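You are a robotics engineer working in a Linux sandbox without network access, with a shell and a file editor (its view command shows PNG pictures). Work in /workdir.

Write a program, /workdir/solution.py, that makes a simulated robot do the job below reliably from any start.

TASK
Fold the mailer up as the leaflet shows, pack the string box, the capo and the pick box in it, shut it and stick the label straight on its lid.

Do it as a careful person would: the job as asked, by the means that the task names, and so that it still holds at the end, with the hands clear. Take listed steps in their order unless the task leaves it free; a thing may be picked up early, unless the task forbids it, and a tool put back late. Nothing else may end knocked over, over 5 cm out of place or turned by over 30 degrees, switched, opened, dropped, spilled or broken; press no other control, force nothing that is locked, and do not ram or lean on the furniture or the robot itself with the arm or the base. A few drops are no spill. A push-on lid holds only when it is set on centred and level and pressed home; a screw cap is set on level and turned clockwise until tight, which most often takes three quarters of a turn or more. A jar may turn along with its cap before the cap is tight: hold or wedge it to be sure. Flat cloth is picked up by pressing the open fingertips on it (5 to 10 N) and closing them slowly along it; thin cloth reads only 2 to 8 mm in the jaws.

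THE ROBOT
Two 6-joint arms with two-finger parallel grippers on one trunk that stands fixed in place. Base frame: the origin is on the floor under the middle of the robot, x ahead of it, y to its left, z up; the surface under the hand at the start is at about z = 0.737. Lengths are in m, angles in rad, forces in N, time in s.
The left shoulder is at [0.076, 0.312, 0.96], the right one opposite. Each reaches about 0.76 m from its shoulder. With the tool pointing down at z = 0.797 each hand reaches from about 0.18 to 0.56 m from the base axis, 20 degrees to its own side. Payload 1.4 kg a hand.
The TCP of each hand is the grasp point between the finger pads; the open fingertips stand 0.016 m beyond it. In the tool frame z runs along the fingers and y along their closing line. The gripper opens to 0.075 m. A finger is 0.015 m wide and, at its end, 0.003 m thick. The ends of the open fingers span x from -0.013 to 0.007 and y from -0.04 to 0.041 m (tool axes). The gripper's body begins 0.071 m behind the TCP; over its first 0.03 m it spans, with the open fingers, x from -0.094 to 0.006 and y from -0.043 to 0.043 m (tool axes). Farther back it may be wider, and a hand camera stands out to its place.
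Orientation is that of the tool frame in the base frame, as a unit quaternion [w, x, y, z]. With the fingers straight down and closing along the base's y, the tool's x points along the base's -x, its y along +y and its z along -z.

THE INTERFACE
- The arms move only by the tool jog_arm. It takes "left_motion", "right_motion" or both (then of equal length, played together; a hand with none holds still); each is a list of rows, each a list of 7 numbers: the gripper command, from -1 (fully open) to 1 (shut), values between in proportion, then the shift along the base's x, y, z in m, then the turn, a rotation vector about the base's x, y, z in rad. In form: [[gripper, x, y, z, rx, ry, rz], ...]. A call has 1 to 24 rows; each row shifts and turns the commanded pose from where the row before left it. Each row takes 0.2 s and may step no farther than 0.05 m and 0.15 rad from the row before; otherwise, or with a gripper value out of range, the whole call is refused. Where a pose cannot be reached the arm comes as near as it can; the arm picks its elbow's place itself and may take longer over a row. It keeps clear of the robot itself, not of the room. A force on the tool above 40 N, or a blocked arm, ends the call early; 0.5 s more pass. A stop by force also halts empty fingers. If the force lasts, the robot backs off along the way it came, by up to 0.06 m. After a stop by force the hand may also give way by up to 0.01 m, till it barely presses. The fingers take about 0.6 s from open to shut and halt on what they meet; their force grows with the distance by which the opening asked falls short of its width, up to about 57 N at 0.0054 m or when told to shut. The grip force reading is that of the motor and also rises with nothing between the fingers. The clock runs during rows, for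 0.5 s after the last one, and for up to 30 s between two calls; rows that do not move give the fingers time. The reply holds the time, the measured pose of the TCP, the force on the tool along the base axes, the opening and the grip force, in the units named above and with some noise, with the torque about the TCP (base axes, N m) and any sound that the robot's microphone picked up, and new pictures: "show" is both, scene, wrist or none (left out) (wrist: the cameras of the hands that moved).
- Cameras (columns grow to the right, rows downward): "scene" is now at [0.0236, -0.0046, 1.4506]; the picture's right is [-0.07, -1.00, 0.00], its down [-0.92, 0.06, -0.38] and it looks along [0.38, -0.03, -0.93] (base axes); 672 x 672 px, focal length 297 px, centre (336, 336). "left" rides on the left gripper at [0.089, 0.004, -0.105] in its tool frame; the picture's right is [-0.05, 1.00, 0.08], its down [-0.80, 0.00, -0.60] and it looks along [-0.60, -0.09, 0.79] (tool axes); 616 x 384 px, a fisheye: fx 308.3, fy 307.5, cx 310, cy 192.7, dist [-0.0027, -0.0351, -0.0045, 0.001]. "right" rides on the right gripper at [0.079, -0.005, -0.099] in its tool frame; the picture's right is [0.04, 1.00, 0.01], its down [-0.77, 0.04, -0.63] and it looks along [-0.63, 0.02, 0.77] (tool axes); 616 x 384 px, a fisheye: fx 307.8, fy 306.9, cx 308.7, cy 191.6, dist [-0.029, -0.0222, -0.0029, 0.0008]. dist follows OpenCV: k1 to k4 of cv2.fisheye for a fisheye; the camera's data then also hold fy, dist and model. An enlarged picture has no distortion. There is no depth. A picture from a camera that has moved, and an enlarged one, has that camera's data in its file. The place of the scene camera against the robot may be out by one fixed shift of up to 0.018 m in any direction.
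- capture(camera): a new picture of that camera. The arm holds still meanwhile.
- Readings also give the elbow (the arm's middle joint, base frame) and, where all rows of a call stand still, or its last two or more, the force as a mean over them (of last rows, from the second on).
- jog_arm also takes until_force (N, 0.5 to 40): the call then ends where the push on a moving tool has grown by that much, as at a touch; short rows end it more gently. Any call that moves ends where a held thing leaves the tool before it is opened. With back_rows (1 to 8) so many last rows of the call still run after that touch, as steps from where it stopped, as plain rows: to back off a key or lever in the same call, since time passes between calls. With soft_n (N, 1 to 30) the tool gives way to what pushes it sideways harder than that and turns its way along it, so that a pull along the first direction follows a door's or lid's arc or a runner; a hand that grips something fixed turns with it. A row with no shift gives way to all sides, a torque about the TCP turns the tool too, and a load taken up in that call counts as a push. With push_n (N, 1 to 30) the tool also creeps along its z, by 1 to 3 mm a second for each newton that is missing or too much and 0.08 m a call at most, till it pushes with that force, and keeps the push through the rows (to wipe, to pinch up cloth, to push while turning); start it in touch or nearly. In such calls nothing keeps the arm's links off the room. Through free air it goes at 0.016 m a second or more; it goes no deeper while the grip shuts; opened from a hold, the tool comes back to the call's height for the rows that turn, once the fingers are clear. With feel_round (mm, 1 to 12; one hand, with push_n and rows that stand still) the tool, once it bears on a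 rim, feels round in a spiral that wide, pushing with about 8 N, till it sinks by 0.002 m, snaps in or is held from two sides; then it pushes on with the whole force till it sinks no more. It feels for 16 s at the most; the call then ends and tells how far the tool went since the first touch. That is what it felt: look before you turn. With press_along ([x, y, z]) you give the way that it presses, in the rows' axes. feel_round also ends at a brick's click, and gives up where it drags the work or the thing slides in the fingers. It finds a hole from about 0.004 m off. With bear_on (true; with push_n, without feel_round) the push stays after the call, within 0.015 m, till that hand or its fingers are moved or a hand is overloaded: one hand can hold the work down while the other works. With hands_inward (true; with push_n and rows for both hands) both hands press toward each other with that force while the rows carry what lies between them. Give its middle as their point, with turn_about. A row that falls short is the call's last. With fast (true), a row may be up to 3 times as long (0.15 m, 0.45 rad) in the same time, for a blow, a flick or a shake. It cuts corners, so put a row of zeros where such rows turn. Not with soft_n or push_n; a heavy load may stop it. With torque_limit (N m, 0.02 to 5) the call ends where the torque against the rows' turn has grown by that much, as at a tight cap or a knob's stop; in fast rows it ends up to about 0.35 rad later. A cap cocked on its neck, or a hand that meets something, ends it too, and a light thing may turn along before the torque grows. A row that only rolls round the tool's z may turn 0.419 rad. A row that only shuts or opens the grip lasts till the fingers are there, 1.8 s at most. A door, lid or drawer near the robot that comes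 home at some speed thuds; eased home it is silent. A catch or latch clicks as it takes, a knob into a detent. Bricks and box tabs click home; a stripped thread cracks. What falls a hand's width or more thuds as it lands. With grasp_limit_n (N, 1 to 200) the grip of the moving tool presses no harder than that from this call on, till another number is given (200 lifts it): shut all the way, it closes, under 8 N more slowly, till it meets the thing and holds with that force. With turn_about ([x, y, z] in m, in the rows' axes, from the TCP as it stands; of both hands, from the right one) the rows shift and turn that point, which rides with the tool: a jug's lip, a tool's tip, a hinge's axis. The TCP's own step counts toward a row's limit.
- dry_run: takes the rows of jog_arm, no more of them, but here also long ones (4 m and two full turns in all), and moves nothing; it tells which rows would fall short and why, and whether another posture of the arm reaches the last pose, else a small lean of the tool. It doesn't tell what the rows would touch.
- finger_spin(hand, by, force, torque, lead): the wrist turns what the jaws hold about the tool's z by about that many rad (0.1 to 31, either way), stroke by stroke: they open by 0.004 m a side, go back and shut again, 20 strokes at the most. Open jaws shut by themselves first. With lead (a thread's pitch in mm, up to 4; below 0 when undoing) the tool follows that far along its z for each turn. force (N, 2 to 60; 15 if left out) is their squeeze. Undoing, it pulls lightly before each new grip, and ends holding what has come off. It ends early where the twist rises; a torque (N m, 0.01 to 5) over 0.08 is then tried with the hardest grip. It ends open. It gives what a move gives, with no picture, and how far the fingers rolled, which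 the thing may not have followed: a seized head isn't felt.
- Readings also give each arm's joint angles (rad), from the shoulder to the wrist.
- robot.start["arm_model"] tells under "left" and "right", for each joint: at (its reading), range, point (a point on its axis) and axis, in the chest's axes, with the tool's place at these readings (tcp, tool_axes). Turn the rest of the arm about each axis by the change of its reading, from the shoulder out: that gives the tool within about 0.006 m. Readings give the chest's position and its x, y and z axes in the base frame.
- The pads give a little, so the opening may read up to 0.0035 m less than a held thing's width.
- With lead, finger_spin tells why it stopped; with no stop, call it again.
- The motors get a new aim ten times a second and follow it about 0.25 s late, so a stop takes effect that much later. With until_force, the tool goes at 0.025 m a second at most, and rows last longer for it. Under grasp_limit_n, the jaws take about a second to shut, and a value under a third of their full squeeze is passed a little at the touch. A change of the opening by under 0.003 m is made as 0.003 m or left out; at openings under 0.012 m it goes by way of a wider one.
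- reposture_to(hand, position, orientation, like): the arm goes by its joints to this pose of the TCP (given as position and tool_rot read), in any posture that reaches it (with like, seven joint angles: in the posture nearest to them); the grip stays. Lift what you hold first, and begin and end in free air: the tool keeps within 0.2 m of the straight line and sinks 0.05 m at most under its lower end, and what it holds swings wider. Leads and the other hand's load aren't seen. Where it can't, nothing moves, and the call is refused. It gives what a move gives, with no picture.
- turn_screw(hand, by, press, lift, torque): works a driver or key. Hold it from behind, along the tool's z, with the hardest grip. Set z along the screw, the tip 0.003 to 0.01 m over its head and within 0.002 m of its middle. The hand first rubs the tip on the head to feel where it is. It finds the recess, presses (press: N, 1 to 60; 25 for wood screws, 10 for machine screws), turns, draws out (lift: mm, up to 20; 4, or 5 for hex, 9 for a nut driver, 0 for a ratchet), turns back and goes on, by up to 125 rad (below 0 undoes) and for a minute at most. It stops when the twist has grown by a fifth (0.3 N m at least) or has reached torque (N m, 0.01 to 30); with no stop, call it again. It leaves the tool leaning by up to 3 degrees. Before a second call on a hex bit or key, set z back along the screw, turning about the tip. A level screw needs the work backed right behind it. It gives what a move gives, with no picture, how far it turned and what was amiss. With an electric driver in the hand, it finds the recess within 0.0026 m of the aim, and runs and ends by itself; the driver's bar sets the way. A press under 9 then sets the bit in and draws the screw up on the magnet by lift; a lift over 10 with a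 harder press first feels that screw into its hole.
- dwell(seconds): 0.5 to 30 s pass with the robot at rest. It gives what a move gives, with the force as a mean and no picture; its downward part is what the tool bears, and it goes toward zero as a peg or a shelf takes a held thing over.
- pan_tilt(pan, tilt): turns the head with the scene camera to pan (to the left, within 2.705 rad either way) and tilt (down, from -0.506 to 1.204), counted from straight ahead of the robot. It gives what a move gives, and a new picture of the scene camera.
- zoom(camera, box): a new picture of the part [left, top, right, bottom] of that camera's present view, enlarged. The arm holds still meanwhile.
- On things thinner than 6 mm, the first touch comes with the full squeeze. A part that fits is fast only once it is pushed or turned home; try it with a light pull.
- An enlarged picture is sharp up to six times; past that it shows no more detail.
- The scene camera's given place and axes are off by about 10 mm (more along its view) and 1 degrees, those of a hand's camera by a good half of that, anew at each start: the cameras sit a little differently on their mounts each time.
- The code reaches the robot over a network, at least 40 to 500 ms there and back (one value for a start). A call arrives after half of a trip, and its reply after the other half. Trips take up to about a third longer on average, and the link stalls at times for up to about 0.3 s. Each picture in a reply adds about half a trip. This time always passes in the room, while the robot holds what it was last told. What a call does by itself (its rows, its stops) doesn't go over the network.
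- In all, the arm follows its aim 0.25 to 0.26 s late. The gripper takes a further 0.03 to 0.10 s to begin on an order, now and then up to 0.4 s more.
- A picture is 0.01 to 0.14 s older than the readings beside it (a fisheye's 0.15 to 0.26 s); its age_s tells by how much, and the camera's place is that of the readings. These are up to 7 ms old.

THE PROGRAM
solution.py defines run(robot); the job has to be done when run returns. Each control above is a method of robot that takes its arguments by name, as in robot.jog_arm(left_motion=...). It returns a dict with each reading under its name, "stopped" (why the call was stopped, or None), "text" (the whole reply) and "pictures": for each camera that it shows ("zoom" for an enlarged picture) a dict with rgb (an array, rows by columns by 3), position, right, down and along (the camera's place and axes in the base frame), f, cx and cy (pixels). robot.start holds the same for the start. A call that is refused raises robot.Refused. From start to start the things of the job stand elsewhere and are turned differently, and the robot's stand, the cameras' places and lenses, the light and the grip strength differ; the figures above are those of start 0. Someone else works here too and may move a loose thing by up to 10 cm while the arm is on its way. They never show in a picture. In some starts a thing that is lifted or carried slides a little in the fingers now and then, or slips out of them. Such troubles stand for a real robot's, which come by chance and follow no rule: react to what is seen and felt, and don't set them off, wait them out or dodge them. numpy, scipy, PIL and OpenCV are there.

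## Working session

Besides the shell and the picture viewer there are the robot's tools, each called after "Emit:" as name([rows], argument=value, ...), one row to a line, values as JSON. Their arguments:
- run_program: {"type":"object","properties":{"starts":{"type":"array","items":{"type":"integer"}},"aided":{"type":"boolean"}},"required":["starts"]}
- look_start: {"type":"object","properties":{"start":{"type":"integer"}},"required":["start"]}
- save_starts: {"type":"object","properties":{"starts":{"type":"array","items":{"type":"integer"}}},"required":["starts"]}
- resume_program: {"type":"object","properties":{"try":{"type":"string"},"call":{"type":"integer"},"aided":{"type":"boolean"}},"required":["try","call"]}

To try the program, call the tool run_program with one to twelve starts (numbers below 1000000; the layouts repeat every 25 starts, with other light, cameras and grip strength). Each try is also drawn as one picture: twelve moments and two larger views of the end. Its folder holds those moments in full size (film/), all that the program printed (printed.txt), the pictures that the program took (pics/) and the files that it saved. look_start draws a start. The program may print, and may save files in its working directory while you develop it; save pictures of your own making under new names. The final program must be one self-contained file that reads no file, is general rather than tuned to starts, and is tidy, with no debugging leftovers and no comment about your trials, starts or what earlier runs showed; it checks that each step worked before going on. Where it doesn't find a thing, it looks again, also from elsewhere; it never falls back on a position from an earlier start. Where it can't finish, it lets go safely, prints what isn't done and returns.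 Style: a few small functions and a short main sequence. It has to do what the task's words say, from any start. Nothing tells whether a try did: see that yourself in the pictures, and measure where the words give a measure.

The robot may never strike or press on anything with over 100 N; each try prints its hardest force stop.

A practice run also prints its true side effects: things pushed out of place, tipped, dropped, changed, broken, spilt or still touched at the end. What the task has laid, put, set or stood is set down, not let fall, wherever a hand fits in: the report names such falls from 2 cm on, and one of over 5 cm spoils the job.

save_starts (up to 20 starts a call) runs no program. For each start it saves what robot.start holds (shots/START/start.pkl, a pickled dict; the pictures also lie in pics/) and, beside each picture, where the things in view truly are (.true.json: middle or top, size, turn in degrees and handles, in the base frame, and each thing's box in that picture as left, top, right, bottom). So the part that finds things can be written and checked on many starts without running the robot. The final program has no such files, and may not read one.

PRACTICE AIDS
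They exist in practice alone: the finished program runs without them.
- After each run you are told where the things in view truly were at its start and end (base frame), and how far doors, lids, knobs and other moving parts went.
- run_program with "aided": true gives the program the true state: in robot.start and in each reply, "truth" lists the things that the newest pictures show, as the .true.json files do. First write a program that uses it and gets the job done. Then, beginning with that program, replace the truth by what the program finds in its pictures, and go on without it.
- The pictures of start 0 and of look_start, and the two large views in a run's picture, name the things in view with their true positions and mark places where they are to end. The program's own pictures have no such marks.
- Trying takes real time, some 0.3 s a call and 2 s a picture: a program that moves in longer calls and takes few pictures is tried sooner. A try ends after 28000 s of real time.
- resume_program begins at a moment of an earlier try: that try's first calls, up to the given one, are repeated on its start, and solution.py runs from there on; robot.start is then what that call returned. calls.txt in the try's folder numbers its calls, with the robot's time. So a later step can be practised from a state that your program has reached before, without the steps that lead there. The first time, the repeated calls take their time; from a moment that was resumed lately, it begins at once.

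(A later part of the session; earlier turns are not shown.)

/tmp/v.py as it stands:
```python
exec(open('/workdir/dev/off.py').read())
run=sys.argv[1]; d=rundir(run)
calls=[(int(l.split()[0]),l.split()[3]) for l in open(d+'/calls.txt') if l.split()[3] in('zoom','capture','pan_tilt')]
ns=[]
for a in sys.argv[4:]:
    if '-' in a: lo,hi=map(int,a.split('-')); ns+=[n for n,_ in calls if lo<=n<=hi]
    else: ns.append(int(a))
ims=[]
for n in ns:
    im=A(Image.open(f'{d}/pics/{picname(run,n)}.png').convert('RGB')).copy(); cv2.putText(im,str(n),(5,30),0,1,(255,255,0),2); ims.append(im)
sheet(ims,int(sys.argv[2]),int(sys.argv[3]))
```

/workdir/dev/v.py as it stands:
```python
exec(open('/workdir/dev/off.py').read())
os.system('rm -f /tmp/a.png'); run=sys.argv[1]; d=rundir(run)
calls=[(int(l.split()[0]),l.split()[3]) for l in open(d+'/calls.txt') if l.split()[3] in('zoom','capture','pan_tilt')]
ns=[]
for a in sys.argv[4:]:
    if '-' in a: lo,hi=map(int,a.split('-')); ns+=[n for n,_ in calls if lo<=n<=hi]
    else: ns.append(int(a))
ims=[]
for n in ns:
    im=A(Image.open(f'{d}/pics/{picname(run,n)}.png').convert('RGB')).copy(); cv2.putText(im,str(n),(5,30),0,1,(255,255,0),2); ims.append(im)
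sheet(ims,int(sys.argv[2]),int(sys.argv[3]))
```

```bash
cd /workdir && ls runs | tail -12 && d=$(ls -d runs/*120*72* | head -1); echo $d; ./tr $d 600 760 | cut -c1-220 | tail -50
```

```text
119_start6
119_start8
120_start54
120_start60
120_start61
120_start66
120_start67
120_start69
120_start71
120_start72
120_start73
120_start8
runs/120_start72grep: runs/runs/120_start72/trace.txt: No such file or directory
```

```bash
cd /workdir && cat src/f_*.py | sed -n 1,75p
```

```text
# ---------------------------------------------------------------- finding things

TABLE = 0.74        # the table's height, to within 0.015 m
LABEL_HEIGHT = 0.0744
# The things to pack: size, and weights of log red, green and blue whose least sum marks the colour.
ITEMS = {"string box": ((0.086, 0.043, 0.020), [(1, -1, 0), (0.6, 0, -0.6)]),
         "pick box": ((0.055, 0.038, 0.020), [(-1, 1, 0), (0, 1, -1)]),
         "capo": ((0.070, 0.040, 0.022), [(-1, 0, 1), (0, -1, 1)])}
NAME_FIELD = A([0.885, 0.455])      # the share of their length and width that the white field on top takes up


def rectangle(length, width, n=8):
    """Points along a rectangle's sides and their outward normals."""
    s = (np.arange(n) + 0.5) / n - 0.5
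    rows = A([(length * (a / 2 + b * t), width * (b / 2 + a * t), 0, a, b, 0) for a, b in ((1, 0), (0, 1), (-1, 0), (0, -1)) for t in s])
    return rows[:, :3], rows[:, 3:]


def search_outline(view, image, outline, near, within, yaws, step=0.005):
    """Score, place and yaw where a level outline, within (x, y) of a point, best matches steps down in an image."""
    grid = np.stack(np.meshgrid(np.arange(-0.1, 1.2, step), np.arange(-0.9, 1.1, step), near[2:], indexing="ij"), -1)[:, :, 0]
    uv = view.project(grid)
    slope = np.stack(np.gradient(cv2.GaussianBlur(sample(image, uv), (0, 0), 1.2)), -1) * view.sees(uv)[..., None]
    slope = (slope / (np.linalg.norm(slope, axis=-1, keepdims=True) + 0.03)).astype(np.float32)
    allowed = (np.abs(grid - near)[..., :2] < within).all(-1)
    n, found = int(np.linalg.norm(outline[0], axis=1).max() / step) + 1, []
    for yaw in yaws:
        points, normals = (a @ rot(UP * yaw).T[:, :2] for a in outline)
        kernel = np.zeros((2 * n + 1, 2 * n + 1, 2), np.float32)
        np.add.at(kernel, tuple((np.round(points / step).astype(int) + n).T), -normals / len(points))
        score = sum(cv2.filter2D(slope[..., k], -1, kernel[..., k]) for k in (0, 1)) * allowed
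        found.append((score.max(), grid.reshape(-1, 3)[score.argmax()], yaw))
    return max(found, key=lambda f: f[0])


def find_rectangles(view, image, size, centre, far):
    """The level rectangles of about this size, around centre and at its height, that are bright in an image; the plainest first."""
    step = max(far / 400, size[1] / 100)
    grid = centre + np.stack(np.meshgrid(*[np.arange(-far, far, step)] * 2, 0), -1)[:, :, 0]
    uv, found = view.project(grid), []
    plan = np.where(view.sees(uv), sample(image, uv), image.min())
    for level in np.arange(np.percentile(image, 20), plan.max(), 0.03):
        for outline in cv2.findContours((plan > level).astype(np.uint8), cv2.RETR_LIST, cv2.CHAIN_APPROX_SIMPLE)[0]:
            if not 0.7 < -cv2.contourArea(outline, True) * step ** 2 / np.prod(size) < 1.5:
                continue
            corner = outline.min((0, 1)) - 1
            solid = cv2.fillPoly(np.zeros(np.ptp(outline, (0, 1))[::-1] + 3, np.uint8), [outline - corner], 1)
            solid = np.argwhere(cv2.morphologyEx(solid, cv2.MORPH_OPEN, disc(size[1] / 4 / step)).T) + corner
            (x, y), (a, b), yaw = cv2.minAreaRect(solid if len(solid) else corner[None])
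            sides = A([max(a, b), min(a, b), 0]) * step
            if np.abs(sides[:2] / size - 1).max() < 0.17 and len(solid) > 0.9 * (a + 0.5) * (b + 0.5):
                found.append(Block(grid[0, 0] + [x * step, y * step, 0], rot(UP * rad((yaw + 90 * (a >= b)) % 180 - 90)), sides / 2))
    groups = {tuple(k for k, b in enumerate(found) if np.linalg.norm(b.middle - a.middle) < size[1] / 2) for a in found}
    return [found[group[len(group) // 2]] for group in sorted(groups, key=len, reverse=True) if len(group) > 2]


def find_label(view, centre, far):
    return next(iter(find_rectangles(view, whiteness(view.rgb), (0.09, 0.06), centre + UP * LABEL_HEIGHT, far)), None)


def tint(name, view):
    return (np.log(view.rgb + 8.0) @ A(ITEMS[name][1]).T).min(2)


def find_item(name, view, centre, far):
    """Find a box by the white field on its top and the colour of its rim."""
    (*size, height), colour, found = ITEMS[name][0], tint(name, view), [(0, None)]
    fields = find_rectangles(view, whiteness(view.rgb), size * NAME_FIELD, centre + UP * (height + 0.004), far)
    for (middle, axes, half), side in product(fields, (1, -1)):
        half = A([*half[:2] / NAME_FIELD, height / 2])
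        middle = middle + axes @ (half * [0, 0.3 * side, -1])
        rim, out = (a @ axes.T for a in rectangle(*2 * half[:2] - 0.004))
        rim += middle - np.outer(np.sign(((view.p - middle - rim) * out).sum(1)), UP * half[2])
        tints = sample(colour, view.project(rim))
        if np.percentile(tints, 75) > 0.2:
```

```bash
cd /workdir && ./tr 120_start72 620 760 | cut -c1-220 | tail -40; sed -n 75,200p src/f_*.py
```

```text
625 done F2/1 err [-3 -1 0] front=90
640 peak err [-2 -6 6] lid=-2 tuck=-9 wingR=147
641 done F12/2 err [-4 -3 2] tuck=-1 wingR=86
645 - lid's left wing 0
645 plan 13 1s l[-137 64 183] t25@178 c@-179 | r[128 109 19] t52@9 c@-85
657 peak err [-3 8 -6] tuck=-20 wingL=139
658 done F4/11 err [-4 6 -4] tuck=-8 wingL=80
662 look (0.370 -0.060 -88) tuck=-8~-1
662 - lid's tuck flap 0
673 peak err [-10 -2 -1] lid=1 tuck=79
674 done F12/3 err [-8 -2 0] back=90 tuck=44
687 look (0.370 -0.060 -88) err [-6 -2 -1] 
687 ERROR FAILED shutting the lid: Trouble('the mailer is not to be made out') [('shut_lid', 2089), ('fold_flap', 2025), ('persist', 1490), ('is_bent', 2023), ('look', 11
687 END FAILED shutting the lid: Trouble('the mailer is not to be made out') t=1328 real 2150 cpu 260 MB 366
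        if np.percentile(tints, 75) > 0.2:
            found.append((tints.mean(), Block(middle, axes, half)))
    return max(found, key=lambda f: f[0])[1]


def locate(rig, name, near):
    """Find a thing with the head's camera: first near a place, then all over the table, with the arms here and there."""
    find, table = find_label if name == "label" else partial(find_item, name), rig.at(0, 0) * UP
    spots = sorted(([0.52, y, 0] for y in (0.65, 0.35, 0.05, -0.25, -0.55)), key=lambda spot: abs(spot[1] - near[1]))
    for swing, count in ((0.9, 2), (-0.4, 5), (0.9, 5), (0.3, 5)):
        rig.park(swing)
        for centre in A([near * LEVEL] + spots[:count]) + table:
            found = find(rig.close_view(centre, 0.25), centre, 0.27)
            if found:
                return found
    raise Trouble(f"the {name} is not to be seen")


def find_border(view, image, length, near, within, yaws):
    """The space beyond the line across the table, near a point, at which an image steps up."""
    line = np.outer(np.linspace(-0.5, 0.5, 41), [0, length, 0])
    _, middle, yaw = search_outline(view, image, (line, 0 * line + [-1, 0, 0]), near, within, yaws)
    return Block(middle + rot(UP * yaw) @ [0.5, 0, 0], rot(UP * yaw), A([0.5, length, 0.3]))


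def note_label(rig, label):
    rig.obstacles["label"] = label
    rig.obstacles["feeder"] = Block(label.middle + label.axes @ [0.038, 0, -0.037], label.axes, A([0.06, 0.061, 0.037]))
    free = max(0.24, (label.middle - TRUNK_CORNER) @ label.axes[:, 1])
    rig.obstacles["room"] = Block(label.middle - label.axes @ [0, free + 0.5, 0], label.axes, A([1, 0.5, 0.23]))


def survey(rig):
    """Find what stands on the table, and its front edge."""
    things, middle = rig.obstacles, rig.at(0, 0)
    note_label(rig, locate(rig, "label", middle + [0.09, -0.31, 0]))
    near = middle + [0.05, 0.33, 0]
    for name in ITEMS:
        things[name] = locate(rig, name, near)
        near = things[name].middle * LEVEL + middle * UP
    view, row = rig.close_view(near, 0.25), things["pick box"].middle - things["string box"].middle
    trays = [tray for tray in find_rectangles(view, brownness(view.rgb), (0.28, 0.17), near + UP * 0.005, 0.25) if tray.distance(near) < 0.02]
    tray = trays[0] if trays else Block(near, frame(UP, x=row), A([0.15, 0.095, 0]))
    things["tray"] = tray._replace(half=tray.half + UP * 0.005)
    view, ahead = rig.close_view(middle + [0.1, 0, 0], 0.5), things["label"].axes[:, 0]
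    yaws = np.arcsin(ahead[1]) + rad(np.arange(-6, 7, 1.5))
    rig.table = find_border(view, -brownness(view.rgb), 0.8, middle - [0.17, 0, 0], (0.11, 0.01), yaws)
    things["leaflet"] = find_border(view, whiteness(view.rgb), 0.36, rig.table.middle, (0.04, 0.08), yaws)


def note_backdrop(rig):
    """Note where the head sees a room that is browner than the table around the blank."""
    head = rig.head = rig.view("scene")
    blank = cv2.resize(rig.world.sketch(head)[..., 0], head.rgb.shape[1::-1])
    near, around = (cv2.dilate(blank, disc(width)) > 0 for width in (11, 31))
    browner = cv2.GaussianBlur(head.cues[0], (0, 0), 1) - np.median(head.cues[0][around & ~near])
    head.backdrop = cv2.morphologyEx(np.maximum(browner, 0) * ~near, cv2.MORPH_CLOSE, disc(21))


def find_blank(rig):
    """Lay the cut pattern on the blank in the head's pictures."""
    world, cut = rig.world, ~EDGE_CREASE & ~EDGE_SLIT & (EDGE_PANEL > 0)
    outline = EDGE_POINT[cut], np.cross(EDGE_WAY[cut], UP)
    rig.park(0.3)
    for swing in (0.9, 0.9, 0.3):
        view = rig.turn_head(0, 1.15)
        _, middle, yaw = search_outline(view, brownness(view.rgb), outline, A([0.47, 0, TABLE]), (0.28, 0.45), rad(np.arange(-270, 90, 3)))
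        world.reset(world.BOX, [*middle, 0, 0, yaw], [0.03, 0.03, 0.012, 0, 0, 0.06])
        rig.obstacles.setdefault("room", Block(A([0, min(middle[1], 0) - 0.97, TABLE]), np.eye(3), A([1, 0.5, 0.3])))
        rig.park(swing)
        if world.see(rig.close_view(rig.at(0, 60), 0.29), WIDE):
            return
    raise Trouble("the flat mailer is not to be seen")


def calibrate(rig, hand):
    """Show the blank to a hand's camera from many sides, to learn where that hand truly is."""
    world, arm, poses = rig.world, rig.arms[hand], []
    for (u, v), (tilt, R) in product(((-50, 0), (50, 0), (0, 60), (0, 130)), LEANS):
        sight = R @ [-0.089, 0, 0.121]
        if tilt < 50 and sight[2] < -0.09:
            poses.append(Pose(rig.at(u, v) + sight * 0.09 / sight[2], R, OPEN))
    cost, balls = rig.rate(hand, [(0, [pose]) for pose in poses], world.card())
    poses = [pose for pose, c, room in zip(poses, cost, rig.room(balls) - RADII) if c < 0.5 and room.min() > 0.05]
    joints = A([arm.inverse(pose.p, pose.R) for pose in poses]) * [1.5, 1, 1, 1, 1.5, 0.7]
    visited, views = [np.linalg.norm(joints - joints.mean(0), axis=1).argmin()], []
    while len(views) < 8 and len(visited) < 14:
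        with suppress(Trouble):
            rig.travel({hand: poses[visited[-1]], OTHER[hand]: rig.parked(OTHER[hand])})
            view = rig.view(hand)
            if world.see(view, WIDE, world.search_turn(view)):
                views.append(view)
        apart = np.linalg.norm(joints[:, None] - joints[visited], axis=2)
        visited.append((apart.min(1) - 0.25 * apart[:, -1]).argmax())
    return len(views) > 5 and world.see_fingertips(views)


def get_bearings(rig):
    """Find everything and learn the errors of the arms and cameras, over again if the blank does not stay where it was."""
    for _ in range(3):
        rig.world = World(rig.arms)
        find_blank(rig)
        survey(rig)
        if all(calibrate(rig, hand) for hand in HANDS):
            rig.park()
            if rig.world.see(rig.close_view(rig.at(0, 60), 0.29)):
                rig.world.reset(slice(None), rig.world.x, 0)
                rig.world.fix(tuck=0, wingL=0, wingR=0)
                note_backdrop(rig)
                return survey(rig)
    raise Trouble("the cameras do not agree on where the blank lies")


def look(rig, *searches):
    """Find the mailer again with the head's camera. Each search holds, for some creases, the angles to choose from."""
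    world, start = rig.world, rig.world.x.copy()
    for far, swing in ((120, 1.2), (280, 1.2), (280, 0.6), (0, 0)):
        if world.find(rig.close_view(rig.at(0, 50, 30), 0.275), *searches):
            return
        world.x = start.copy()
        if far:
            rig.park(swing)
            view = rig.close_view(rig.at(0, 50, 30), 0.25 + far / 1000)
            walls = [{name: range(0, 101, 3)} for name in ("front", "back", "lid") if name not in world.locked and far > 200]
            world.find(view, *walls, *searches, slides=list(world.likely_slides(view, far)))
    raise Trouble("the mailer is not to be made out")
```

```bash
cd /workdir && ls runs/120_start72 | grep ov_6[6-9]; grep -n "^6[6-8][0-9]" runs/120_start72/trace.txt | cut -c1-260 | tail -20; python3 dev/v.py 120_start72 3 600 676-688
```

```text
ov_662_s.jpg
ov_670_r.jpg
ov_678_s.jpg
ov_680_s.jpg
ov_681_s.jpg
ov_683_s.jpg
ov_684_s.jpg
ov_686_s.jpg
ov_687_s.jpg
221:670    see right 0.53 n 234 [0. 0. 0.] err [-1  1  1]
222:673    peak (0.370 -0.060 -88) err [-10  -2  -1] lid=1 tuck=79
223:674    done F12/3 (0.370 -0.060 -88) err [-8 -2  0] back=90 tuck=44
224:678    see scene 0.54 n 371 [0. 0. 0.] err [-1  2 -1]
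225:678    see scene 0.59 n 328 [0. 0. 0.] err [-1  2 -1]
226:680    see scene 0.15 n 317 [0. 0. 0.] err [-40   3  11]
227:680    see scene 0.21 n 299 [0. 0. 0.] err [-40   3  11]
228:681    see scene 0.16 n 323 [0. 0. 0.] err [-39   3  11]
229:681    see scene 0.19 n 321 [0. 0. 0.] err [-39   3  11]
230:683    see scene 0.20 n 333 [0. 0. 0.] err [-53  -1  12]
231:683    see scene 0.16 n 309 [0. 0. 0.] err [-53  -1  12]
232:684    see scene 0.18 n 321 [0. 0. 0.] err [-40   3  10]
233:684    see scene 0.18 n 324 [0. 0. 0.] err [-40   3  10]
234:686    see scene 0.16 n 345 [0. 0. 0.] err [-53  -1  12]
235:686    see scene 0.16 n 314 [0. 0. 0.] err [-53  -1  12]
236:687    see scene 0.19 n 322 [0. 0. 0.] err [-39   3  11]
237:687    see scene 0.19 n 323 [0. 0. 0.] err [-39   3  11]
238:687   look (0.370 -0.060 -88) err [-6 -2 -1] 
239:687 ERROR FAILED shutting the lid: Trouble('the mailer is not to be made out') [('shut_lid', 2089), ('fold_flap', 2025), ('persist', 1490), ('is_bent', 2023), ('look', 1193)]
240:687 END FAILED shutting the lid: Trouble('the mailer is not to be made out') t=1328 real 2150 cpu 260 MB 366
```

View /tmp/a.png

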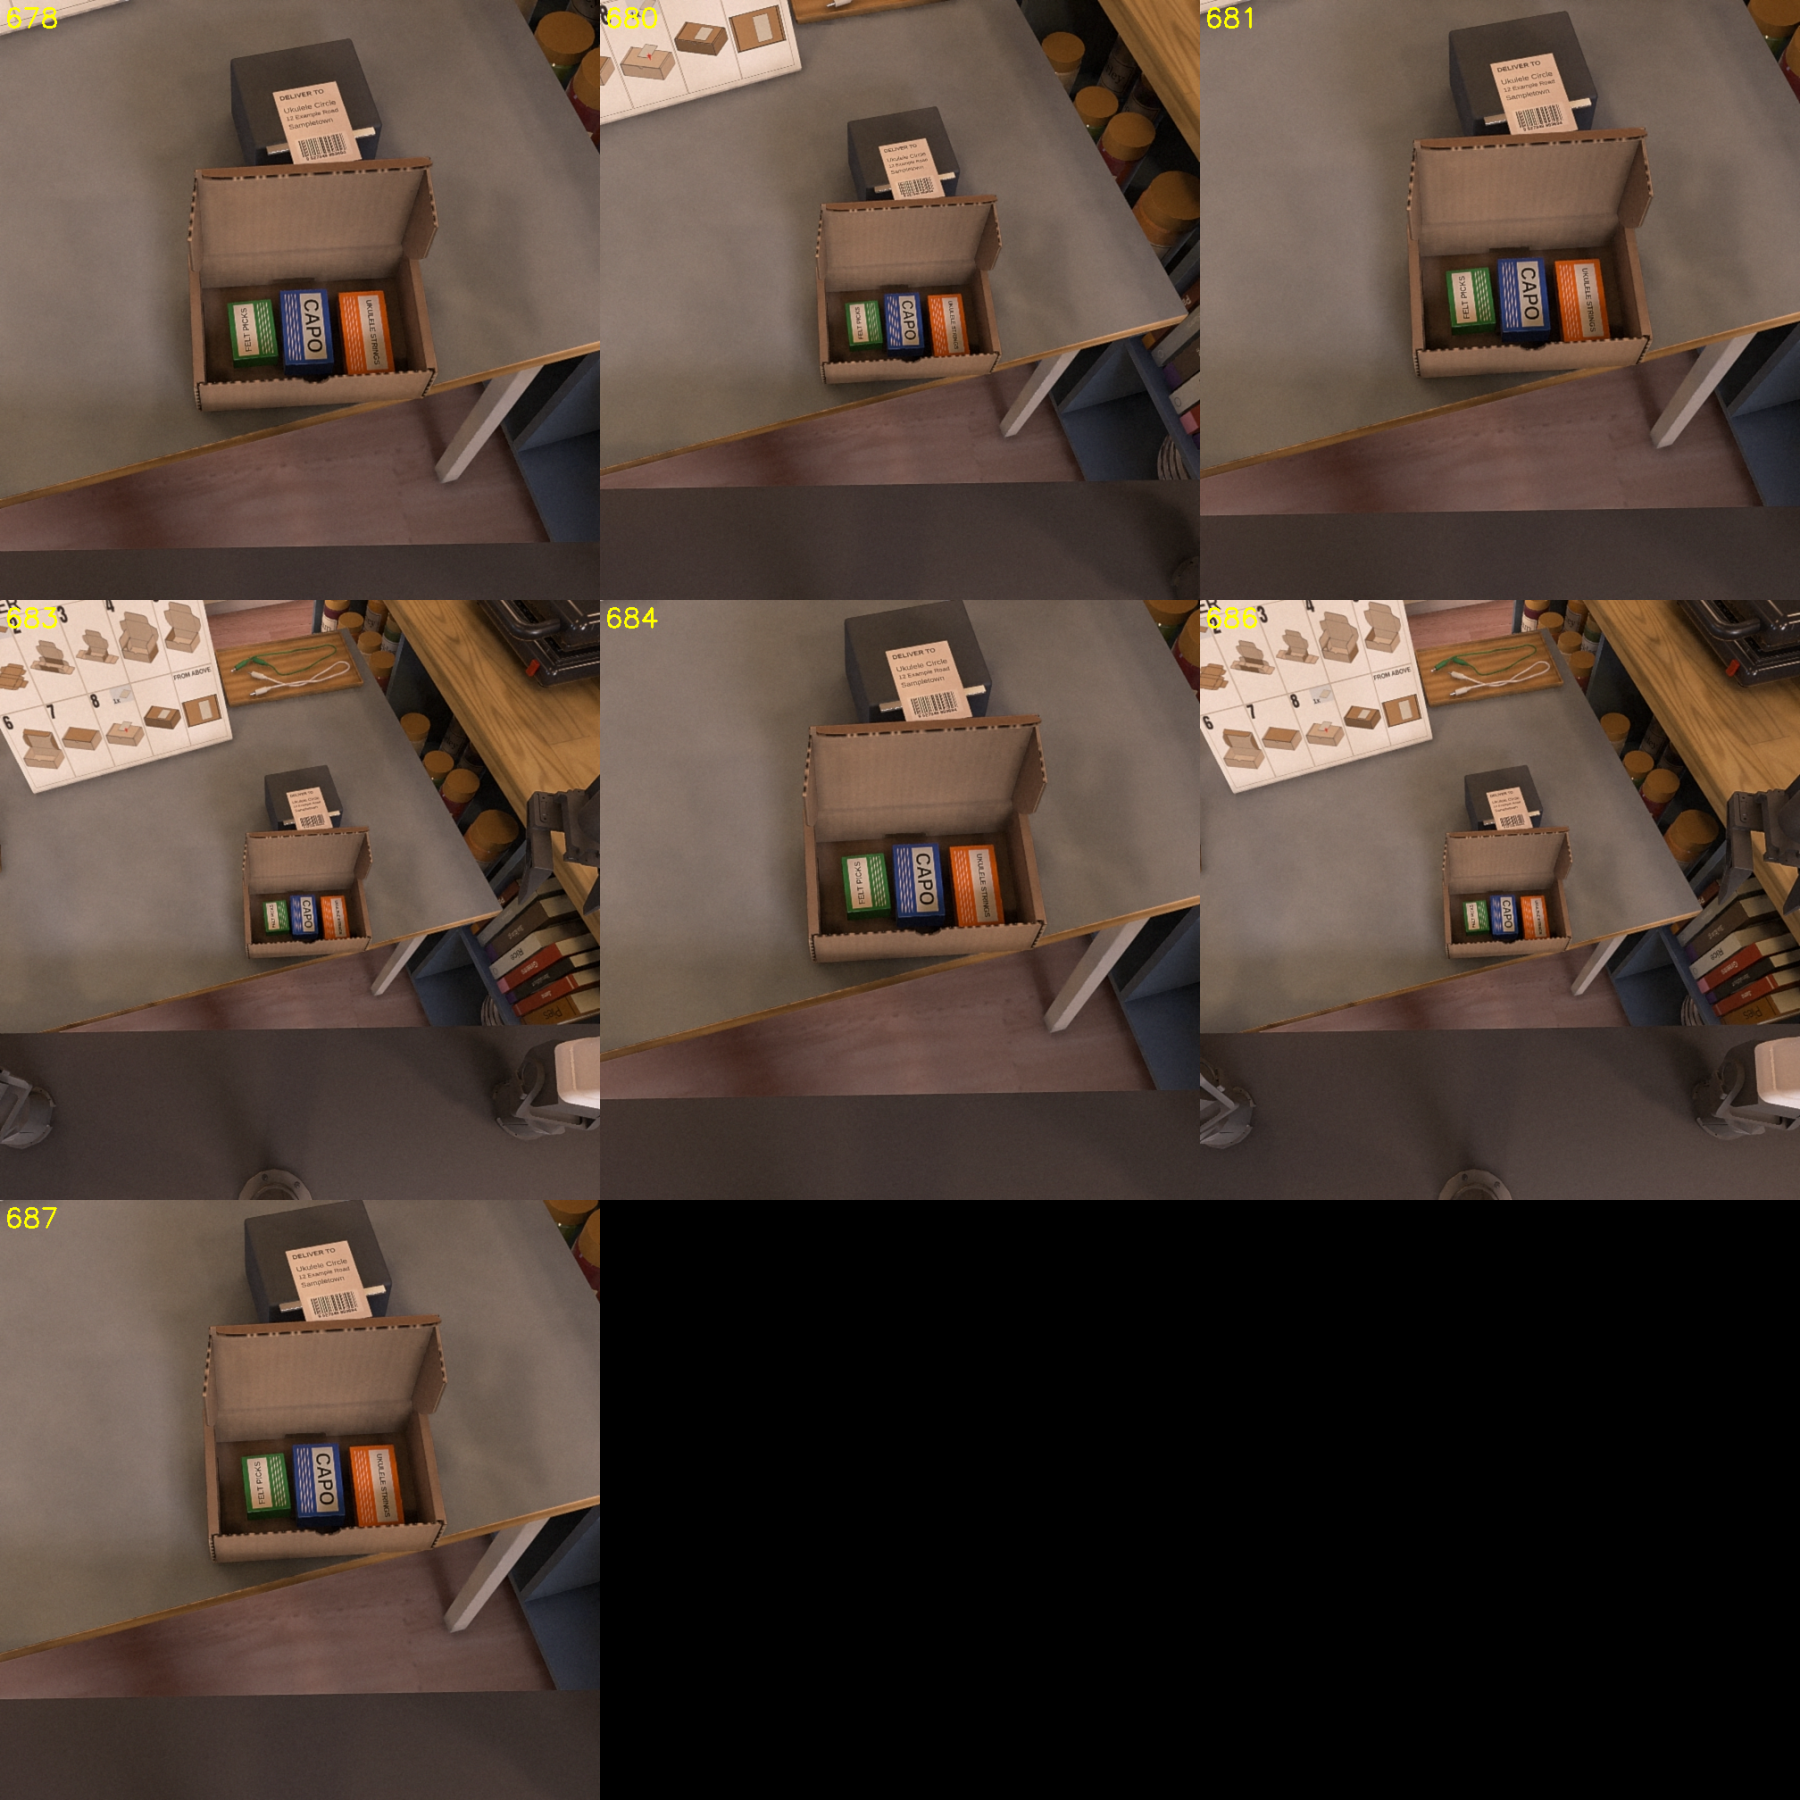

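```bash
cd /workdir && sed -n 95,382p src/d_*.py
```

```text
        x = self.x if x is None else x
        arm = self.arms[hand]
        p0, R0 = arm.forward(q)[:2]
        p1, R1 = arm.forward(q + x[self.OFFSET[hand]] + x[self.PLAY[hand]] + (arm.sag(q) if bend is None else bend))[:2]
        home, shift, turn = self.HOME[hand], x[self.STAND[hand]][:3], rot(x[self.STAND[hand]][3:])
        return home + shift + turn @ (p1 + R1 @ R0.T @ (p - p0) - home), turn @ R1 @ R0.T @ R

    def joints_for(self, hand, p, R, force):
        """The joint commands that bring the fingertips to true poses and make them press, but for the arm's weight."""
        home, shift, turn = self.HOME[hand], self.x[self.STAND[hand]][:3], rot(self.x[self.STAND[hand]][3:])
        q = self.arms[hand].inverse(home + (p - home - shift) @ turn, turn.T @ R)
        return q + self.arms[hand].give(q, force) - self.x[self.OFFSET[hand]]

    def aim(self, view, x=None):
        """Put a picture's camera where it truly was."""
        x = self.x if x is None else x
        p, R = view.told
        if view.name in HANDS:
            p, R = self.true_pose(view.name, view.q[view.name], p, R, x, view.bend)
        mount = x[self.MOUNT[view.name]]
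        view.p, view.R = p + R @ mount[:3], R @ rot(mount[3:])
        return view

    def update(self, measure, active, weigh):
        """One step of an iterated Kalman filter; self.prior holds the belief before the measurement."""
        x0, P0 = self.prior
        miss = measure(self.x)
        J = np.zeros((len(miss), len(x0)))
        for k in active:
            J[:, k] = (measure(self.x + 1e-5 * (np.arange(len(x0)) == k)) - miss) / 1e-5
        step = np.zeros(len(x0))
        for _ in range(5):
            Jw = J.T * weigh(miss + J @ step)
            P = np.linalg.solve(np.eye(len(x0)) + P0 @ Jw @ J, P0)
            step = x0 - self.x - P @ Jw @ (miss + J @ (x0 - self.x))
        self.x, self.P = self.x + step, (P + P.T) / 2
        return miss + J @ step

    def free(self, *slices):
        """The numbers in these parts of the state that are not known exactly."""
        k = np.concatenate([np.arange(len(self.x))[s] for s in slices])
        return k[np.diag(self.prior[1])[k] > 1e-10]

    def edges(self, x=None):
        """Points, directions and outward normals of the edge samples, and their panels' normals."""
        moves = list(self.panels(x).values())
        R, t = A([m[0] for m in moves])[EDGE_PANEL], A([m[1] for m in moves])[EDGE_PANEL]
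        way = np.einsum("nij,nj->ni", R, EDGE_WAY)
        return np.einsum("nij,nj->ni", R, EDGE_POINT) + t, way, np.cross(way, R[:, :, 2]), R[:, :, 2]

    def card_along(self, origin, X):
        """For the rays from origin through X: how far along (X is at 1) they first meet a panel."""
        best = np.full(len(X), np.inf)
        for name, (R, t) in self.panels().items():
            o, d = (origin - t) @ R, (X - origin) @ R
            s = (CARD / 2000 - o[2]) / np.where(np.abs(d[:, 2]) < 1e-9, 1e-9, d[:, 2])
            hit, poly = (o[:2] + s[:, None] * d[:, :2]) * 1000, A(PANELS[name][3], float)
            a, b = poly[None], np.roll(poly, -1, 0)[None]
            u, v = hit[:, :1], hit[:, 1:]
            crossed = ((a[..., 1] > v) != (b[..., 1] > v)) & (
                u < a[..., 0] + (v - a[..., 1]) * (b[..., 0] - a[..., 0]) / (b[..., 1] - a[..., 1] + 1e-9))
            best = np.where((crossed.sum(1) % 2 == 1) & (s > 0) & (s < best), s, best)
        return best

    def hand_mask(self, view):
        """The pixels of a picture that the hands and wrists may cover."""
        mask = np.zeros(view.rgb.shape[:2], np.uint8)
        for hand in HANDS:
            points = self.arms[hand].forward(view.q[hand] + self.x[self.OFFSET[hand]])[2] + self.x[self.STAND[hand]][:3]
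            p, R = self.true_pose(hand, view.q[hand], *view.tools[hand])
            blocks = [p + b @ R.T for b in hand_blocks(view.gap[hand])[:3 if hand == view.name else None]]
            if hand != view.name:
                cube = A([(x, y, z) for x in (-1, 1) for y in (-1, 1) for z in (-1, 1)]) * 0.036
                blocks += [np.r_[points[j] + cube, points[j + 1] + cube] for j in (2, 3, 4)]
            for b in blocks:
                if (((b - view.p) @ view.R[:, 2]) > 0.005).all():
                    uv = np.clip(view.project(b), -5000, 5000)
                    cv2.fillConvexPoly(mask, cv2.convexHull(uv.astype(np.int32)), 1)
        return cv2.dilate(mask, np.ones((7, 7), np.uint8))

    def outline_in(self, view):
        """The mailer's edge samples that a picture shows: those against the room and the cut faces that look at the camera."""
        X, way, out, normal = self.edges()
        uv = self.aim(view).project(X)
        along = unit(view.project(X + way * 1e-3) - uv + 1e-9)
        n = np.c_[along[:, 1], -along[:, 0]]
        n *= np.sign(((view.project(X + out * 1e-3) - uv) * n).sum(1) + 1e-9)[:, None]
        sight, reach = unit(view.p - X), np.linalg.norm(view.p - X, axis=1)
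        facing, end_on = (normal * sight).sum(1), (out * sight).sum(1)
        cut = ~EDGE_CREASE & (end_on > 0.55) & (X[:, 2] > self.box()[1][2] + 0.007)
        lift = np.where(end_on > 0, -1 * EDGE_CREASE, 1) * np.sign(facing) * CARD / 2000
        if view.hands is None:
            view.hands = self.hand_mask(view)
        k = np.flatnonzero(view.sees(uv) & (sample(view.hands, uv) == 0) & (cut | (sample(view.backdrop, uv) < 0.2)))
        beyond = view.p + view.ray(uv[k] + n[k] * 0.003 * view.f[0] / reach[k, None])
        k = k[cut[k] | (np.abs(facing[k]) > 0.12) & (self.card_along(view.p, beyond) == np.inf)]
        k = k[(1 - self.card_along(view.p, X[k] - out[k] * 1e-3 * ~cut[k, None])) * reach[k] < 0.004]
        return Outline(k, view.project(X[k] + normal[k] * lift[k, None]), n[k], lift[k, None], cut[k])

    def see(self, view, reaches=WIDE[1:], turn=0.0, least=0.55):
        """Fit the mailer's outline to a picture; tells whether the least share of it was found."""
        own = [self.MOUNT[view.name]]
        if view.name in HANDS:
            self.reset(self.PLAY[view.name], 0, rad([0.15, 0.08, 0.08, 0.2, 0.15, 0.3]))
            own += [self.OFFSET[view.name], self.STAND[view.name], self.PLAY[view.name]]
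        self.prior = self.x.copy(), self.P.copy()
        active = self.free(*own, self.BOX, self.FOLDS)
        self.x[own[0]][3:] += turn
        for reach in reaches:
            k, uv, n, lift, cut = self.outline_in(view)
            s = np.arange(-reach, reach + 0.1, 0.25)
            strength = view.edge_strength(uv + n * s[:, None, None], n, cut)
            best = strength.argmax(0)
            found = (strength.max(0) > 0.1) & (best > 0) & (best < len(s) - 1)
            target = uv + n * (s[best] - 0.2 * ~cut)[:, None]

            def measure(x):
                X, _, _, normal = self.edges(x)
                return ((self.aim(view, x).project(X[k] + normal[k] * lift) - target) * n).sum(1)[found]
            miss = self.update(measure, active, lambda r: 0.5 / (1 + (r / (reach / 3)) ** 2) ** 2)
        found[found] = np.abs(miss) < 1.3
        view.marks, view.share = (uv, found), found.sum() / max(len(k), 40)
        if view.share < least:
            self.x, self.P = self.prior
        self.aim(view)
        return view.share >= least

    def search_turn(self, view):
        """The turn of a camera that best lays the mailer's outline on the picture."""
        (uv, n), brown, options = self.outline_in(view)[1:3], cv2.GaussianBlur(view.cues[0], (0, 0), 2), []
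        shifts = np.stack(np.meshgrid(*[np.arange(-42, 43, 3)] * 2), -1).reshape(-1, 1, 2)
        for roll in rad(np.arange(-6, 7, 2)):
            rolled = view.project(view.p + view.ray(uv) @ rot(view.R[:, 2] * roll))
            score = np.clip(sample(brown, rolled + shifts - 4 * n) - sample(brown, rolled + shifts + 4 * n), 0, 0.35).sum(1)
            du, dv = shifts[score.argmax(), 0] / view.f
            options.append((score.max(), dv, -du, -roll))
        return A(max(options)[1:])

    def sketch(self, view):
        """The mailer's faces, creases and cut edges as a picture would show them, at half its size."""
        canvas, shapes = np.zeros(view.clues.shape, np.uint8), [SIDES[name] @ R.T + t for name, (R, t) in self.panels().items()]
        eye = self.aim(view).p
        for name, shape in sorted(zip(PANELS, shapes), key=lambda s: (3 * s[1][..., 2] - np.linalg.norm(s[1] - eye, axis=-1)).mean()):
            lines, bent, slots = np.int32(view.project(shape) * 8 - 3.5), SIDE_BENT[name], 4 * len(SLOTS) * (name == "floor")
            cv2.fillPoly(canvas, [lines[slots:, 0].copy()], (255, 0, 0), cv2.LINE_AA, 4)
            cv2.polylines(canvas, list(lines[bent]), False, (160, 255, 0), 1, cv2.LINE_AA, 4)
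            cv2.polylines(canvas, list(lines[~bent]), False, (160, 0, 255), 1, cv2.LINE_AA, 4)
        return canvas

    def scores(self, view, changes):
        """How well the mailer fits a picture after each of these changes to the state."""
        if view.hands is None:
            view.hands = self.hand_mask(self.aim(view))
        clues, start, scores = view.clues * (view.hands[::2, ::2, None] == 0), self.x, []
        for change in changes:
            self.x = start + change
            scores.append(np.vdot(self.sketch(view).astype(np.float32), clues) / 255)
        self.x = start
        return A(scores)

    def search(self, view, changes, price=0.0):
        """Make the best of these changes; each has its price."""
        self.x = self.x + changes[(self.scores(view, changes) - price).argmax()]

    def likely_slides(self, view, far):
        """A few unlike moves on the table, of up to so many mm, after which the mailer fits a picture well."""
        slides = A(list(product(*[range(-far, far + 1, 20)] * 2, range(-150, 151, 30))))
        scores = self.scores(view, slides @ self.SLIDES)
        for _ in range(6):
            best = slides[scores.argmax()]
            scores[np.abs(slides - best).max(1) < 35] = -np.inf
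            yield best @ self.SLIDES

    def nudge(self, view, ways, scales):
        """Search along each of these ways through the state in turn, in ever finer steps."""
        for scale, way in product(scales, ways):
            steps = np.arange(-4, 5) * scale
            self.search(view, np.outer(steps, way), 0.5 * np.abs(steps))

    def bending(self, **degrees):
        """The change of the state that bends these creases by so much."""
        return np.r_[np.zeros(self.FOLDS.start), rad([degrees.get(name, 0) for name in CREASES])]

    def search_folds(self, view, choices):
        """Of the angles to choose from for each crease, take those that best fit a picture."""
        bends = A(list(product(*choices.values()))) - [self.angle(name) for name in choices]
        self.search(view, [self.bending(**dict(zip(choices, bend))) for bend in bends], 0.2 * np.abs(bends).sum(1))

    def raised(self):
        return [name for name, (R, t) in self.panels().items() if (PANEL_POINTS[name] @ R[2] + t[2]).max() > self.box()[1][2] + 0.007]

    def bend_to(self, view, searches, slides, scales):
        """Fit the raised panels to a picture near their angles, after choosing from the angles that the searches hold."""
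        for choices in searches:
            self.search_folds(view, choices)
        loose = [name for name in self.raised() if name not in self.locked]
        bends = [self.bending(**{name: 1}) for name in loose] + [
            self.bending(**{a: 1, b: -1.4}) for a, b in (("back", "lid"), ("outerL", "topL"), ("outerR", "topR")) if a in loose]
        self.nudge(view, [*bends, *slides], scales)

    def find(self, view, *searches, slides=()):
        """Find the mailer near its place, or near where one of these slides takes it."""
        self.expect(**self.locked)
        start, found = self.x, []
        for slide, folds_first in product([0, *slides], (False, True)):
            self.x = start + slide
            if folds_first:
                self.bend_to(view, searches, [], (5,))
            self.nudge(view, self.SLIDES, (8, 6, 4, 3, 2, 1.5, 1))
            self.bend_to(view, searches, self.SLIDES / 2, (5, 2, 1))
            found, self.x = found + [self.x - start], start
        self.search(view, found)
        self.reset(self.FOLDS, self.x[self.FOLDS], rad(1.5) * np.isin(CREASES, self.raised()))
        self.loosen()
        return self.see(view, WIDE[3:]) or self.see(view, WIDE, least=0.65)

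    def see_fingertips(self, views):
        """Tie a hand's camera to its open fingertips, from those pictures that show them against the card."""
        view = views[-1]
        p, R = view.tools[view.name]
        tips = A([p + R @ [0.0065, s * (view.gap[view.name] / 2 + 0.002), 0] for s in (-1, 1)])

        def predict(x):
            mount = x[self.MOUNT[view.name]]
            view.p, view.R = view.told[0] + view.told[1] @ mount[:3], view.told[1] @ rot(mount[3:])
            return view.project(tips)
        found = []
        for uv in predict(self.x):
            window = uv + A([(du, dv) for du in (-22, 0, 22) for dv in (-22, 0, 22)])
            clear = [v for v in views if (self.card_along(self.aim(v).p, v.p + v.ray(window)) < np.inf).all()]
            found.append(np.median([find_fingertip(v.rgb, uv) for v in clear], axis=0) if clear else [np.nan] * 2)
        found = A(found)
        use = ~np.isnan(found)
        self.prior = self.x.copy(), self.P.copy()
        self.update(lambda x: (predict(x) - found)[use], self.free(self.MOUNT[view.name]), lambda r: 2 / (1 + (r / 8) ** 2))
        return use.all()


def find_fingertip(rgb, uv):
    """The top of the dark finger near uv, seen against card."""
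    u, v = np.round(uv).astype(int) - 22
    crop = rgb[v:v + 52, u:u + 44].astype(np.float32)
    red = cv2.resize(cv2.GaussianBlur(crop[..., 0] * 1.5 - crop[..., 2], (0, 0), 0.6), None, fx=4, fy=4, interpolation=cv2.INTER_CUBIC)
    dark = red < (np.percentile(red[-40:], 10) + np.median(red[:40])) / 2
    _, labels, stats, _ = cv2.connectedComponentsWithStats(dark.astype(np.uint8))
    rows, cols = np.nonzero(labels == 1 + stats[1:, cv2.CC_STAT_AREA].argmax())
    return A([u + (cols[rows < rows.min() + 5].mean() + 0.5) / 4 - 0.5, v + rows.min() / 4 - 0.5])


class View(Camera):
    """A picture together with the robot's readings at that moment."""

    def __init__(self, picture, name, readings, arms):
        super().__init__(picture)
        self.name, self.told, self.hands = name, (self.p, self.R), None
        self.backdrop = np.zeros(self.rgb.shape[:2], np.float32)        # by how much the room is browner than the table
        self.q = {h: A(readings[h + "_joint angles"])[JOINTS] for h in HANDS}
        self.gap = {h: readings[h + "_finger_gap"] for h in HANDS}
        self.tools = {h: read_pose(readings, h) for h in HANDS}
        self.bend = arms[name].sag(self.q[name]) if name in HANDS else None

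    @cached_property
    def cues(self):
        return brownness(self.rgb), whiteness(self.rgb), flutes(self.rgb)

    @cached_property
    def clues(self):
        """How much each pixel, at half the picture's size, speaks for or against a face of card, a crease and a cut edge."""
        brown, light = self.cues[0] - self.backdrop, np.log(cv2.GaussianBlur(self.rgb.astype(np.float32), (0, 0), 0.8) + 20)
        glare = np.exp(2 * np.clip(light[..., 0] - np.percentile(light[..., 0], 35) - 0.2, 0, 0.4))      # it bleaches the card
        table, brownest = np.percentile(brown, (40, 95))
        card = ((brown - table) * glare + self.backdrop / 2) / (brownest - table)
        card = np.clip(2.5 * card - 0.7, -0.5, 0.5) * np.interp(self.backdrop, (0.2, 0.28), (1, 0))
        fine = cv2.GaussianBlur(np.abs(light - cv2.GaussianBlur(light, (0, 0), 2)).sum(2), (0, 0), 1.8) + 1e-3
        fine = np.log(fine / np.median(fine))
        clues = np.stack([card, np.clip(fine - 0.5, -0.5, 0.7), np.clip(fine - 1.4, -1, 1.6)], -1).astype(np.float32)
        return cv2.resize(clues, None, fx=0.5, fy=0.5, interpolation=cv2.INTER_AREA)

    def edge_strength(self, uv, n, cut):
        """How much the picture looks like the card's edge at these pixels: dark flutes for a cut face, else a step from brown or into shadow."""
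        browner, lighter = (sample(cue, uv - n) - sample(cue, uv + n) for cue in self.cues[:2])
        return np.where(cut, 2 * sample(self.cues[2], uv), np.maximum(browner, 0.3 * lighter))


def read_pose(readings, hand):
    R = Rotation.from_quat(np.roll(readings[hand + "_tool_rot"], -1)).as_matrix()
    return A(readings[hand + "_position"]) + R @ TIP, R
```

```bash
cd /workdir && ./tr 120_start67 880 1030 | cut -c1-200 | tail -32; ./tr 120_start71 690 830 | cut -c1-200 | tail -40
```

```text
986 - sticking the label on 0
986 here 27 -> goal (0.45 -0.00 -90) dislike 2
986 MOVE to (0.450 -0.000 -90) 
988 no room
988 sticking the label on: it is not seen where it was
990 done F3/4 err [18 48 4] 
995 - sticking the label on 0
995 here inf -> goal (0.43 -0.00 -82) dislike 1
995 MOVE to (0.430 0.000 -82) 
997 no room
997 sticking the label on: it is not seen where it was
999 done F3/2 err [ 4 -39 2] 
1004 - sticking the label on 0
1004 here inf -> goal (0.45 -0.00 -90) dislike 2
1004 MOVE to (0.450 -0.000 -90) 
1006 no room
1006 sticking the label on: it is not seen where it was
1008 done F3/5 err [18 49 5] 
1013 - sticking the label on 0
1013 here inf -> goal (0.43 -0.00 -82) dislike 1
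1013 MOVE to (0.415 -0.000 -89) 
1015 no room
1015 sticking the label on: it is not seen where it was
1017 done F4/3 err [26 30 4] 
1019 look (0.305 -0.098 -112) lid=36~90 tuck=60~90
1022 - sticking the label on 0
1022 here inf -> goal (0.45 -0.00 -90) dislike 2
1022 MOVE to (0.405 -0.030 -97) 
1024 no room
1024 sticking the label on: it is not seen where it was
1026 done F3/5 err [27 30 4] 
1028 look (0.280 -0.127 -116) lid=36~90 tuck=60~90
700 done F2/2 err [-13 -1 -1] lid=-2
702 look (0.429 0.070 -82) topL=93~84
703 slot True [54. -1. 12.] yaw 90 tilt 0
707 - packing 1
707 pick capo l off 0 gap 65 [-286 181 11] t15@-16 c@-16
722 packing: it is not seen where it was
724 done F4/1 err [ 91 26 -14] back=90 lid=1
726 look (0.339 0.044 -68) topL=93~84
729 - packing 1
729 plan 11 0s l[-2 4 90] t0@0 c@90
729 pick capo l off 0 gap 65 [-225 337 11] t7@-120 c@150
747 done F23/1 err [ 0 -3 0] TILT 9 back=89 front=91 lid=16 tuck=2
750 look (0.339 0.047 -67) topL=93~84
751 slot True [11. 25. 22.] yaw 92 tilt 35
752 - packing 2
752 here inf -> goal (0.45 0.02 -82) dislike 0
752 MOVE to (0.450 0.020 -82) 
754 no room
754 packing: it is not seen where it was
756 done F1/1 lid=12
758 look (0.339 0.047 -67) topL=93~84
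760 - packing 2
760 here inf -> goal (0.45 0.02 -82) dislike 0
760 MOVE to (0.450 0.020 -82) 
768 done F2/1 
773 pick pick box l off 0 gap 61 [-312 237 11] t36@-147 c@-162
776 packing: it is not seen where it was
778 done F4/1 
789 - packing 2
789 pick pick box l off 0 gap 61 [-312 237 11] t36@-147 c@-162
802 packing: it is not seen where it was
804 done F11/1 err [-70 4 16] innerL=85 topL=95 wingL=-8
815 look (0.449 0.021 -82) err [-70 4 16] topR=95~84 wingR=-8~0
815 ERROR FAILED packing the string box, the capo and the pick box: Trouble('the mailer is not to be made out') [('pack', 1966), ('persist', 1490), ('all_are_in', 1957), 
815 END FAILED packing the string box, the capo and the pick box: Trouble('the mailer is not to be made out') t=1478 real 2501 cpu 254 MB 320
```

```bash
cd /workdir && cat src/j_*.py; sed -n '/^707/,/^752/p' runs/120_start71/trace.txt | cut -c1-200; python3 dev/v.py 120_start71 4 450 703-815
```

```text
# ---------------------------------------------------------------- packing

SLOT = {"string box": 52, "capo": -2, "pick box": -54}      # where each thing goes, along u (mm)


def pick_options(thing):
    """Ways to take a thing by its sides; off its middle or with a narrow opening they need less room."""
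    middle, axes, half = thing
    for quarter, lean, side, along, spare in product(range(4), (-30, -15, 0, 15, 25, 35), (0, -7, 7, -14, 14), (0, -0.45, 0.45), (26, 12)):
        width, base = 2 * half[1 - quarter % 2], axes @ rot(UP * quarter * np.pi / 2)
        grip = Pose(middle + base @ [along * half[quarter % 2], 0, 0.007 - half[2]], rot(base[:, 0] * rad(side)) @ base @ rot([0, -rad(lean), 0]) @ DOWN)
        ready = grip.moved(gap=min(width + spare / 1000, OPEN))
        if width < 0.063:
            yield (lean / 25) ** 2 + (side / 5) ** 2 + 3 * (quarter % 2) + 15 * abs(along) + (26 - spare) / 3, Way(
                near=[ready.moved(UP * h) for h in (0.075, 0.022)], take=[ready, grip], lift=[grip.moved(UP * h) for h in (0.025, 0.085)])


def place_options(rig, thing, grip, u):
    """Ways to set a thing that is held in this grip down in the mailer, its length from front to back."""
    across, level = np.arctan2(*(rig.way(0, 1) @ thing.axes)[1::-1]), unit(grip.R[:, 1] * LEVEL)
    width, upright = 2 * thing.half @ np.abs(level @ thing.axes), rot(np.cross(grip.R[:, 1], level)) @ grip.R
    for v, turn in product((4, -4, -12), (rot(UP * across), rot(UP * (across + np.pi)))):
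        place = Pose(rig.at(u, v, CARD + 7 + abs(u) / 25) + turn @ (grip.p - thing.middle) * LEVEL, rot(rig.way(0, -1) * u / 440) @ turn @ upright)
        if v - thing.half[0] * 1000 > -48:
            yield (4 - v) / 10, Way(near=[place.moved(UP * h) for h in (0.08, 0.026)], lower=[place],
                                    leave=[place.moved(UP * h, gap=width + 0.007) for h in (0, 0.07)])


def packing_plans(rig, name):
    """Costs, hands and ways to take a thing so that it can be set down in the mailer, where that is now or after a move."""
    things, card, plans = rig.obstacles, rig.world.card(), []
    rig.obstacles, picks = {k: things[k] for k in things if k not in (name, "tray")}, list(pick_options(things[name]))
    for hand in HANDS:
        costs, (R, t) = rig.rate(hand, picks, card)[0], motion(rig.world.place(), FOR_SIDES - [0, 0.08 * SIDE[hand], 0])
        for k in np.argsort(costs)[:min(150, np.isfinite(costs).sum())]:
            places = list(place_options(rig, things[name], picks[k][1].take[1], SLOT[name]))
            elsewhere = rig.rate(hand, [(dislike + 15, way.carried(R, t)) for dislike, way in places], card @ R.T + t)[0].min()
            plans.append((costs[k] + min(rig.rate(hand, places, card)[0].min(), elsewhere, 200), hand, picks[k][1]))
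    rig.obstacles = things
    return plans


def check_grip(rig, hand):
    if rig.gap(hand) < 0.015:
        raise Trouble("the fingers are empty")


def pick_up(rig, name, hand, way):
    """Take a thing, if the hand's camera sees it where it was; gives the way that the hand took."""
    thing = rig.obstacles[name]
    rig.travel({hand: way[0]})
    seen = find_item(name, rig.view(hand), thing.middle * LEVEL + rig.at(0, 0) * UP, 0.08)
    make_sure(rig, is_near(seen, thing), thing.middle)
    way = way.carried(np.eye(3), ((seen or thing).middle - thing.middle) * LEVEL)
    rig.move({hand: way.near})
    rig.settle(hand)
    rig.move({hand: way.take[:1]}, step=0.012)
    if rig.miss(hand)[2] < -0.01:
        raise Trouble("a finger comes down on something")
    rig.move({hand: way.take[1:]}, wait=6, grasp_limit_n=10)
    rig.move({hand: way.lift}, step=0.02)
    check_grip(rig, hand)
    return way


def put_one_in(rig):
    """Pack the next thing, or a later one if that is much easier to take."""
    plans = [(cost + 6 * k, name, hand, way) for k, name in enumerate(SLOT) if name in rig.obstacles for cost, hand, way in packing_plans(rig, name)]
    if not plans:
        raise Trouble("no hand reaches what is left")
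    _, name, hand, pick = min(plans, key=lambda plan: plan[0])
    thing = rig.obstacles[name]
    place = make_room(rig, lambda: {hand: (list(place_options(rig, thing, pick.take[1], SLOT[name])), rig.world.card())}, FOR_SIDES)[hand]
    pick = pick_up(rig, name, hand, pick)
    try:
        rig.travel({hand: place[0]}, thing.half[0])
        check_mailer(rig)
    except Trouble:
        rig.travel({hand: pick[-1]}, thing.half[0])
        rig.move({hand: pick[::-1]}, step=0.012)
        raise
    rig.move({hand: place.near}, step=0.02)
    rig.settle(hand)
    check_grip(rig, hand)
    rig.move({hand: place.lower}, step=0.01)
    rig.move({hand: place.leave}, step=0.015)
    rig.obstacles[name] = thing._replace(middle=place.lower[0].p)


def shows_in_slot(rig, name, view):
    """Whether a thing's colour stands out at its place in the mailer."""
    slot = A([rig.at(SLOT[name] + u, v, 22) for u, v in product(range(-24, 25, 2), repeat=2)])
    low, high = np.percentile(sample(tint(name, view), view.project(slot)), (7, 93))
    return high > max(0.03, low + 0.28)


def pack(rig):
    things = rig.obstacles

    def all_are_in(_):
        look(rig)
        view = rig.close_view(rig.at(0, 0), 0.15)
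        for name in [name for name in SLOT if name in things]:
            if shows_in_slot(rig, name, view):
                del things[name]
            else:
                things[name] = locate(rig, name, things[name].middle)
        return not things.keys() & SLOT
    all_are_in(0)
    persist(rig, "packing", lambda _: put_one_in(rig), all_are_in, 10)
707 - packing 1 t=1248
707   plan 0 0s l[-2  4 90] t15@-89 c@-90
707   pick capo l off 0 gap 65 [-286  181   11] t15@-16 c@-16
722 packing: it is not seen where it was
724    done F4/1 (0.429 0.070 -82) err [ 91  26 -14] back=90 lid=1
726    see scene 0.52 n 364 [0. 0. 0.] err [-1  0 -2]
726    see scene 0.74 n 361 [2.8 0.1 2.6] err [1 0 0]
726   look (0.339 0.044 -68) err [1 0 0] topL=93~84
729 - packing 1 t=1286
729   plan 11 0s l[-2  4 90] t0@0 c@90
729   pick capo l off 0 gap 65 [-225  337   11] t7@-120 c@150
747    done F23/1 (0.339 0.044 -68) err [ 0 -3  0] TILT 9 back=89 front=91 lid=16 tuck=2
750   look (0.339 0.047 -67) err [1 0 1] topL=93~84
751   slot True [11. 25. 22.] yaw 92 tilt 35
752 - packing 2 t=1326
```

View /tmp/a.png

```text
read_image /tmp/a.png failed: ret.returncode=1, ret.stderr=b'convert: the picture is 1800x4500 pixels; each side may be at most 4096\n'
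```

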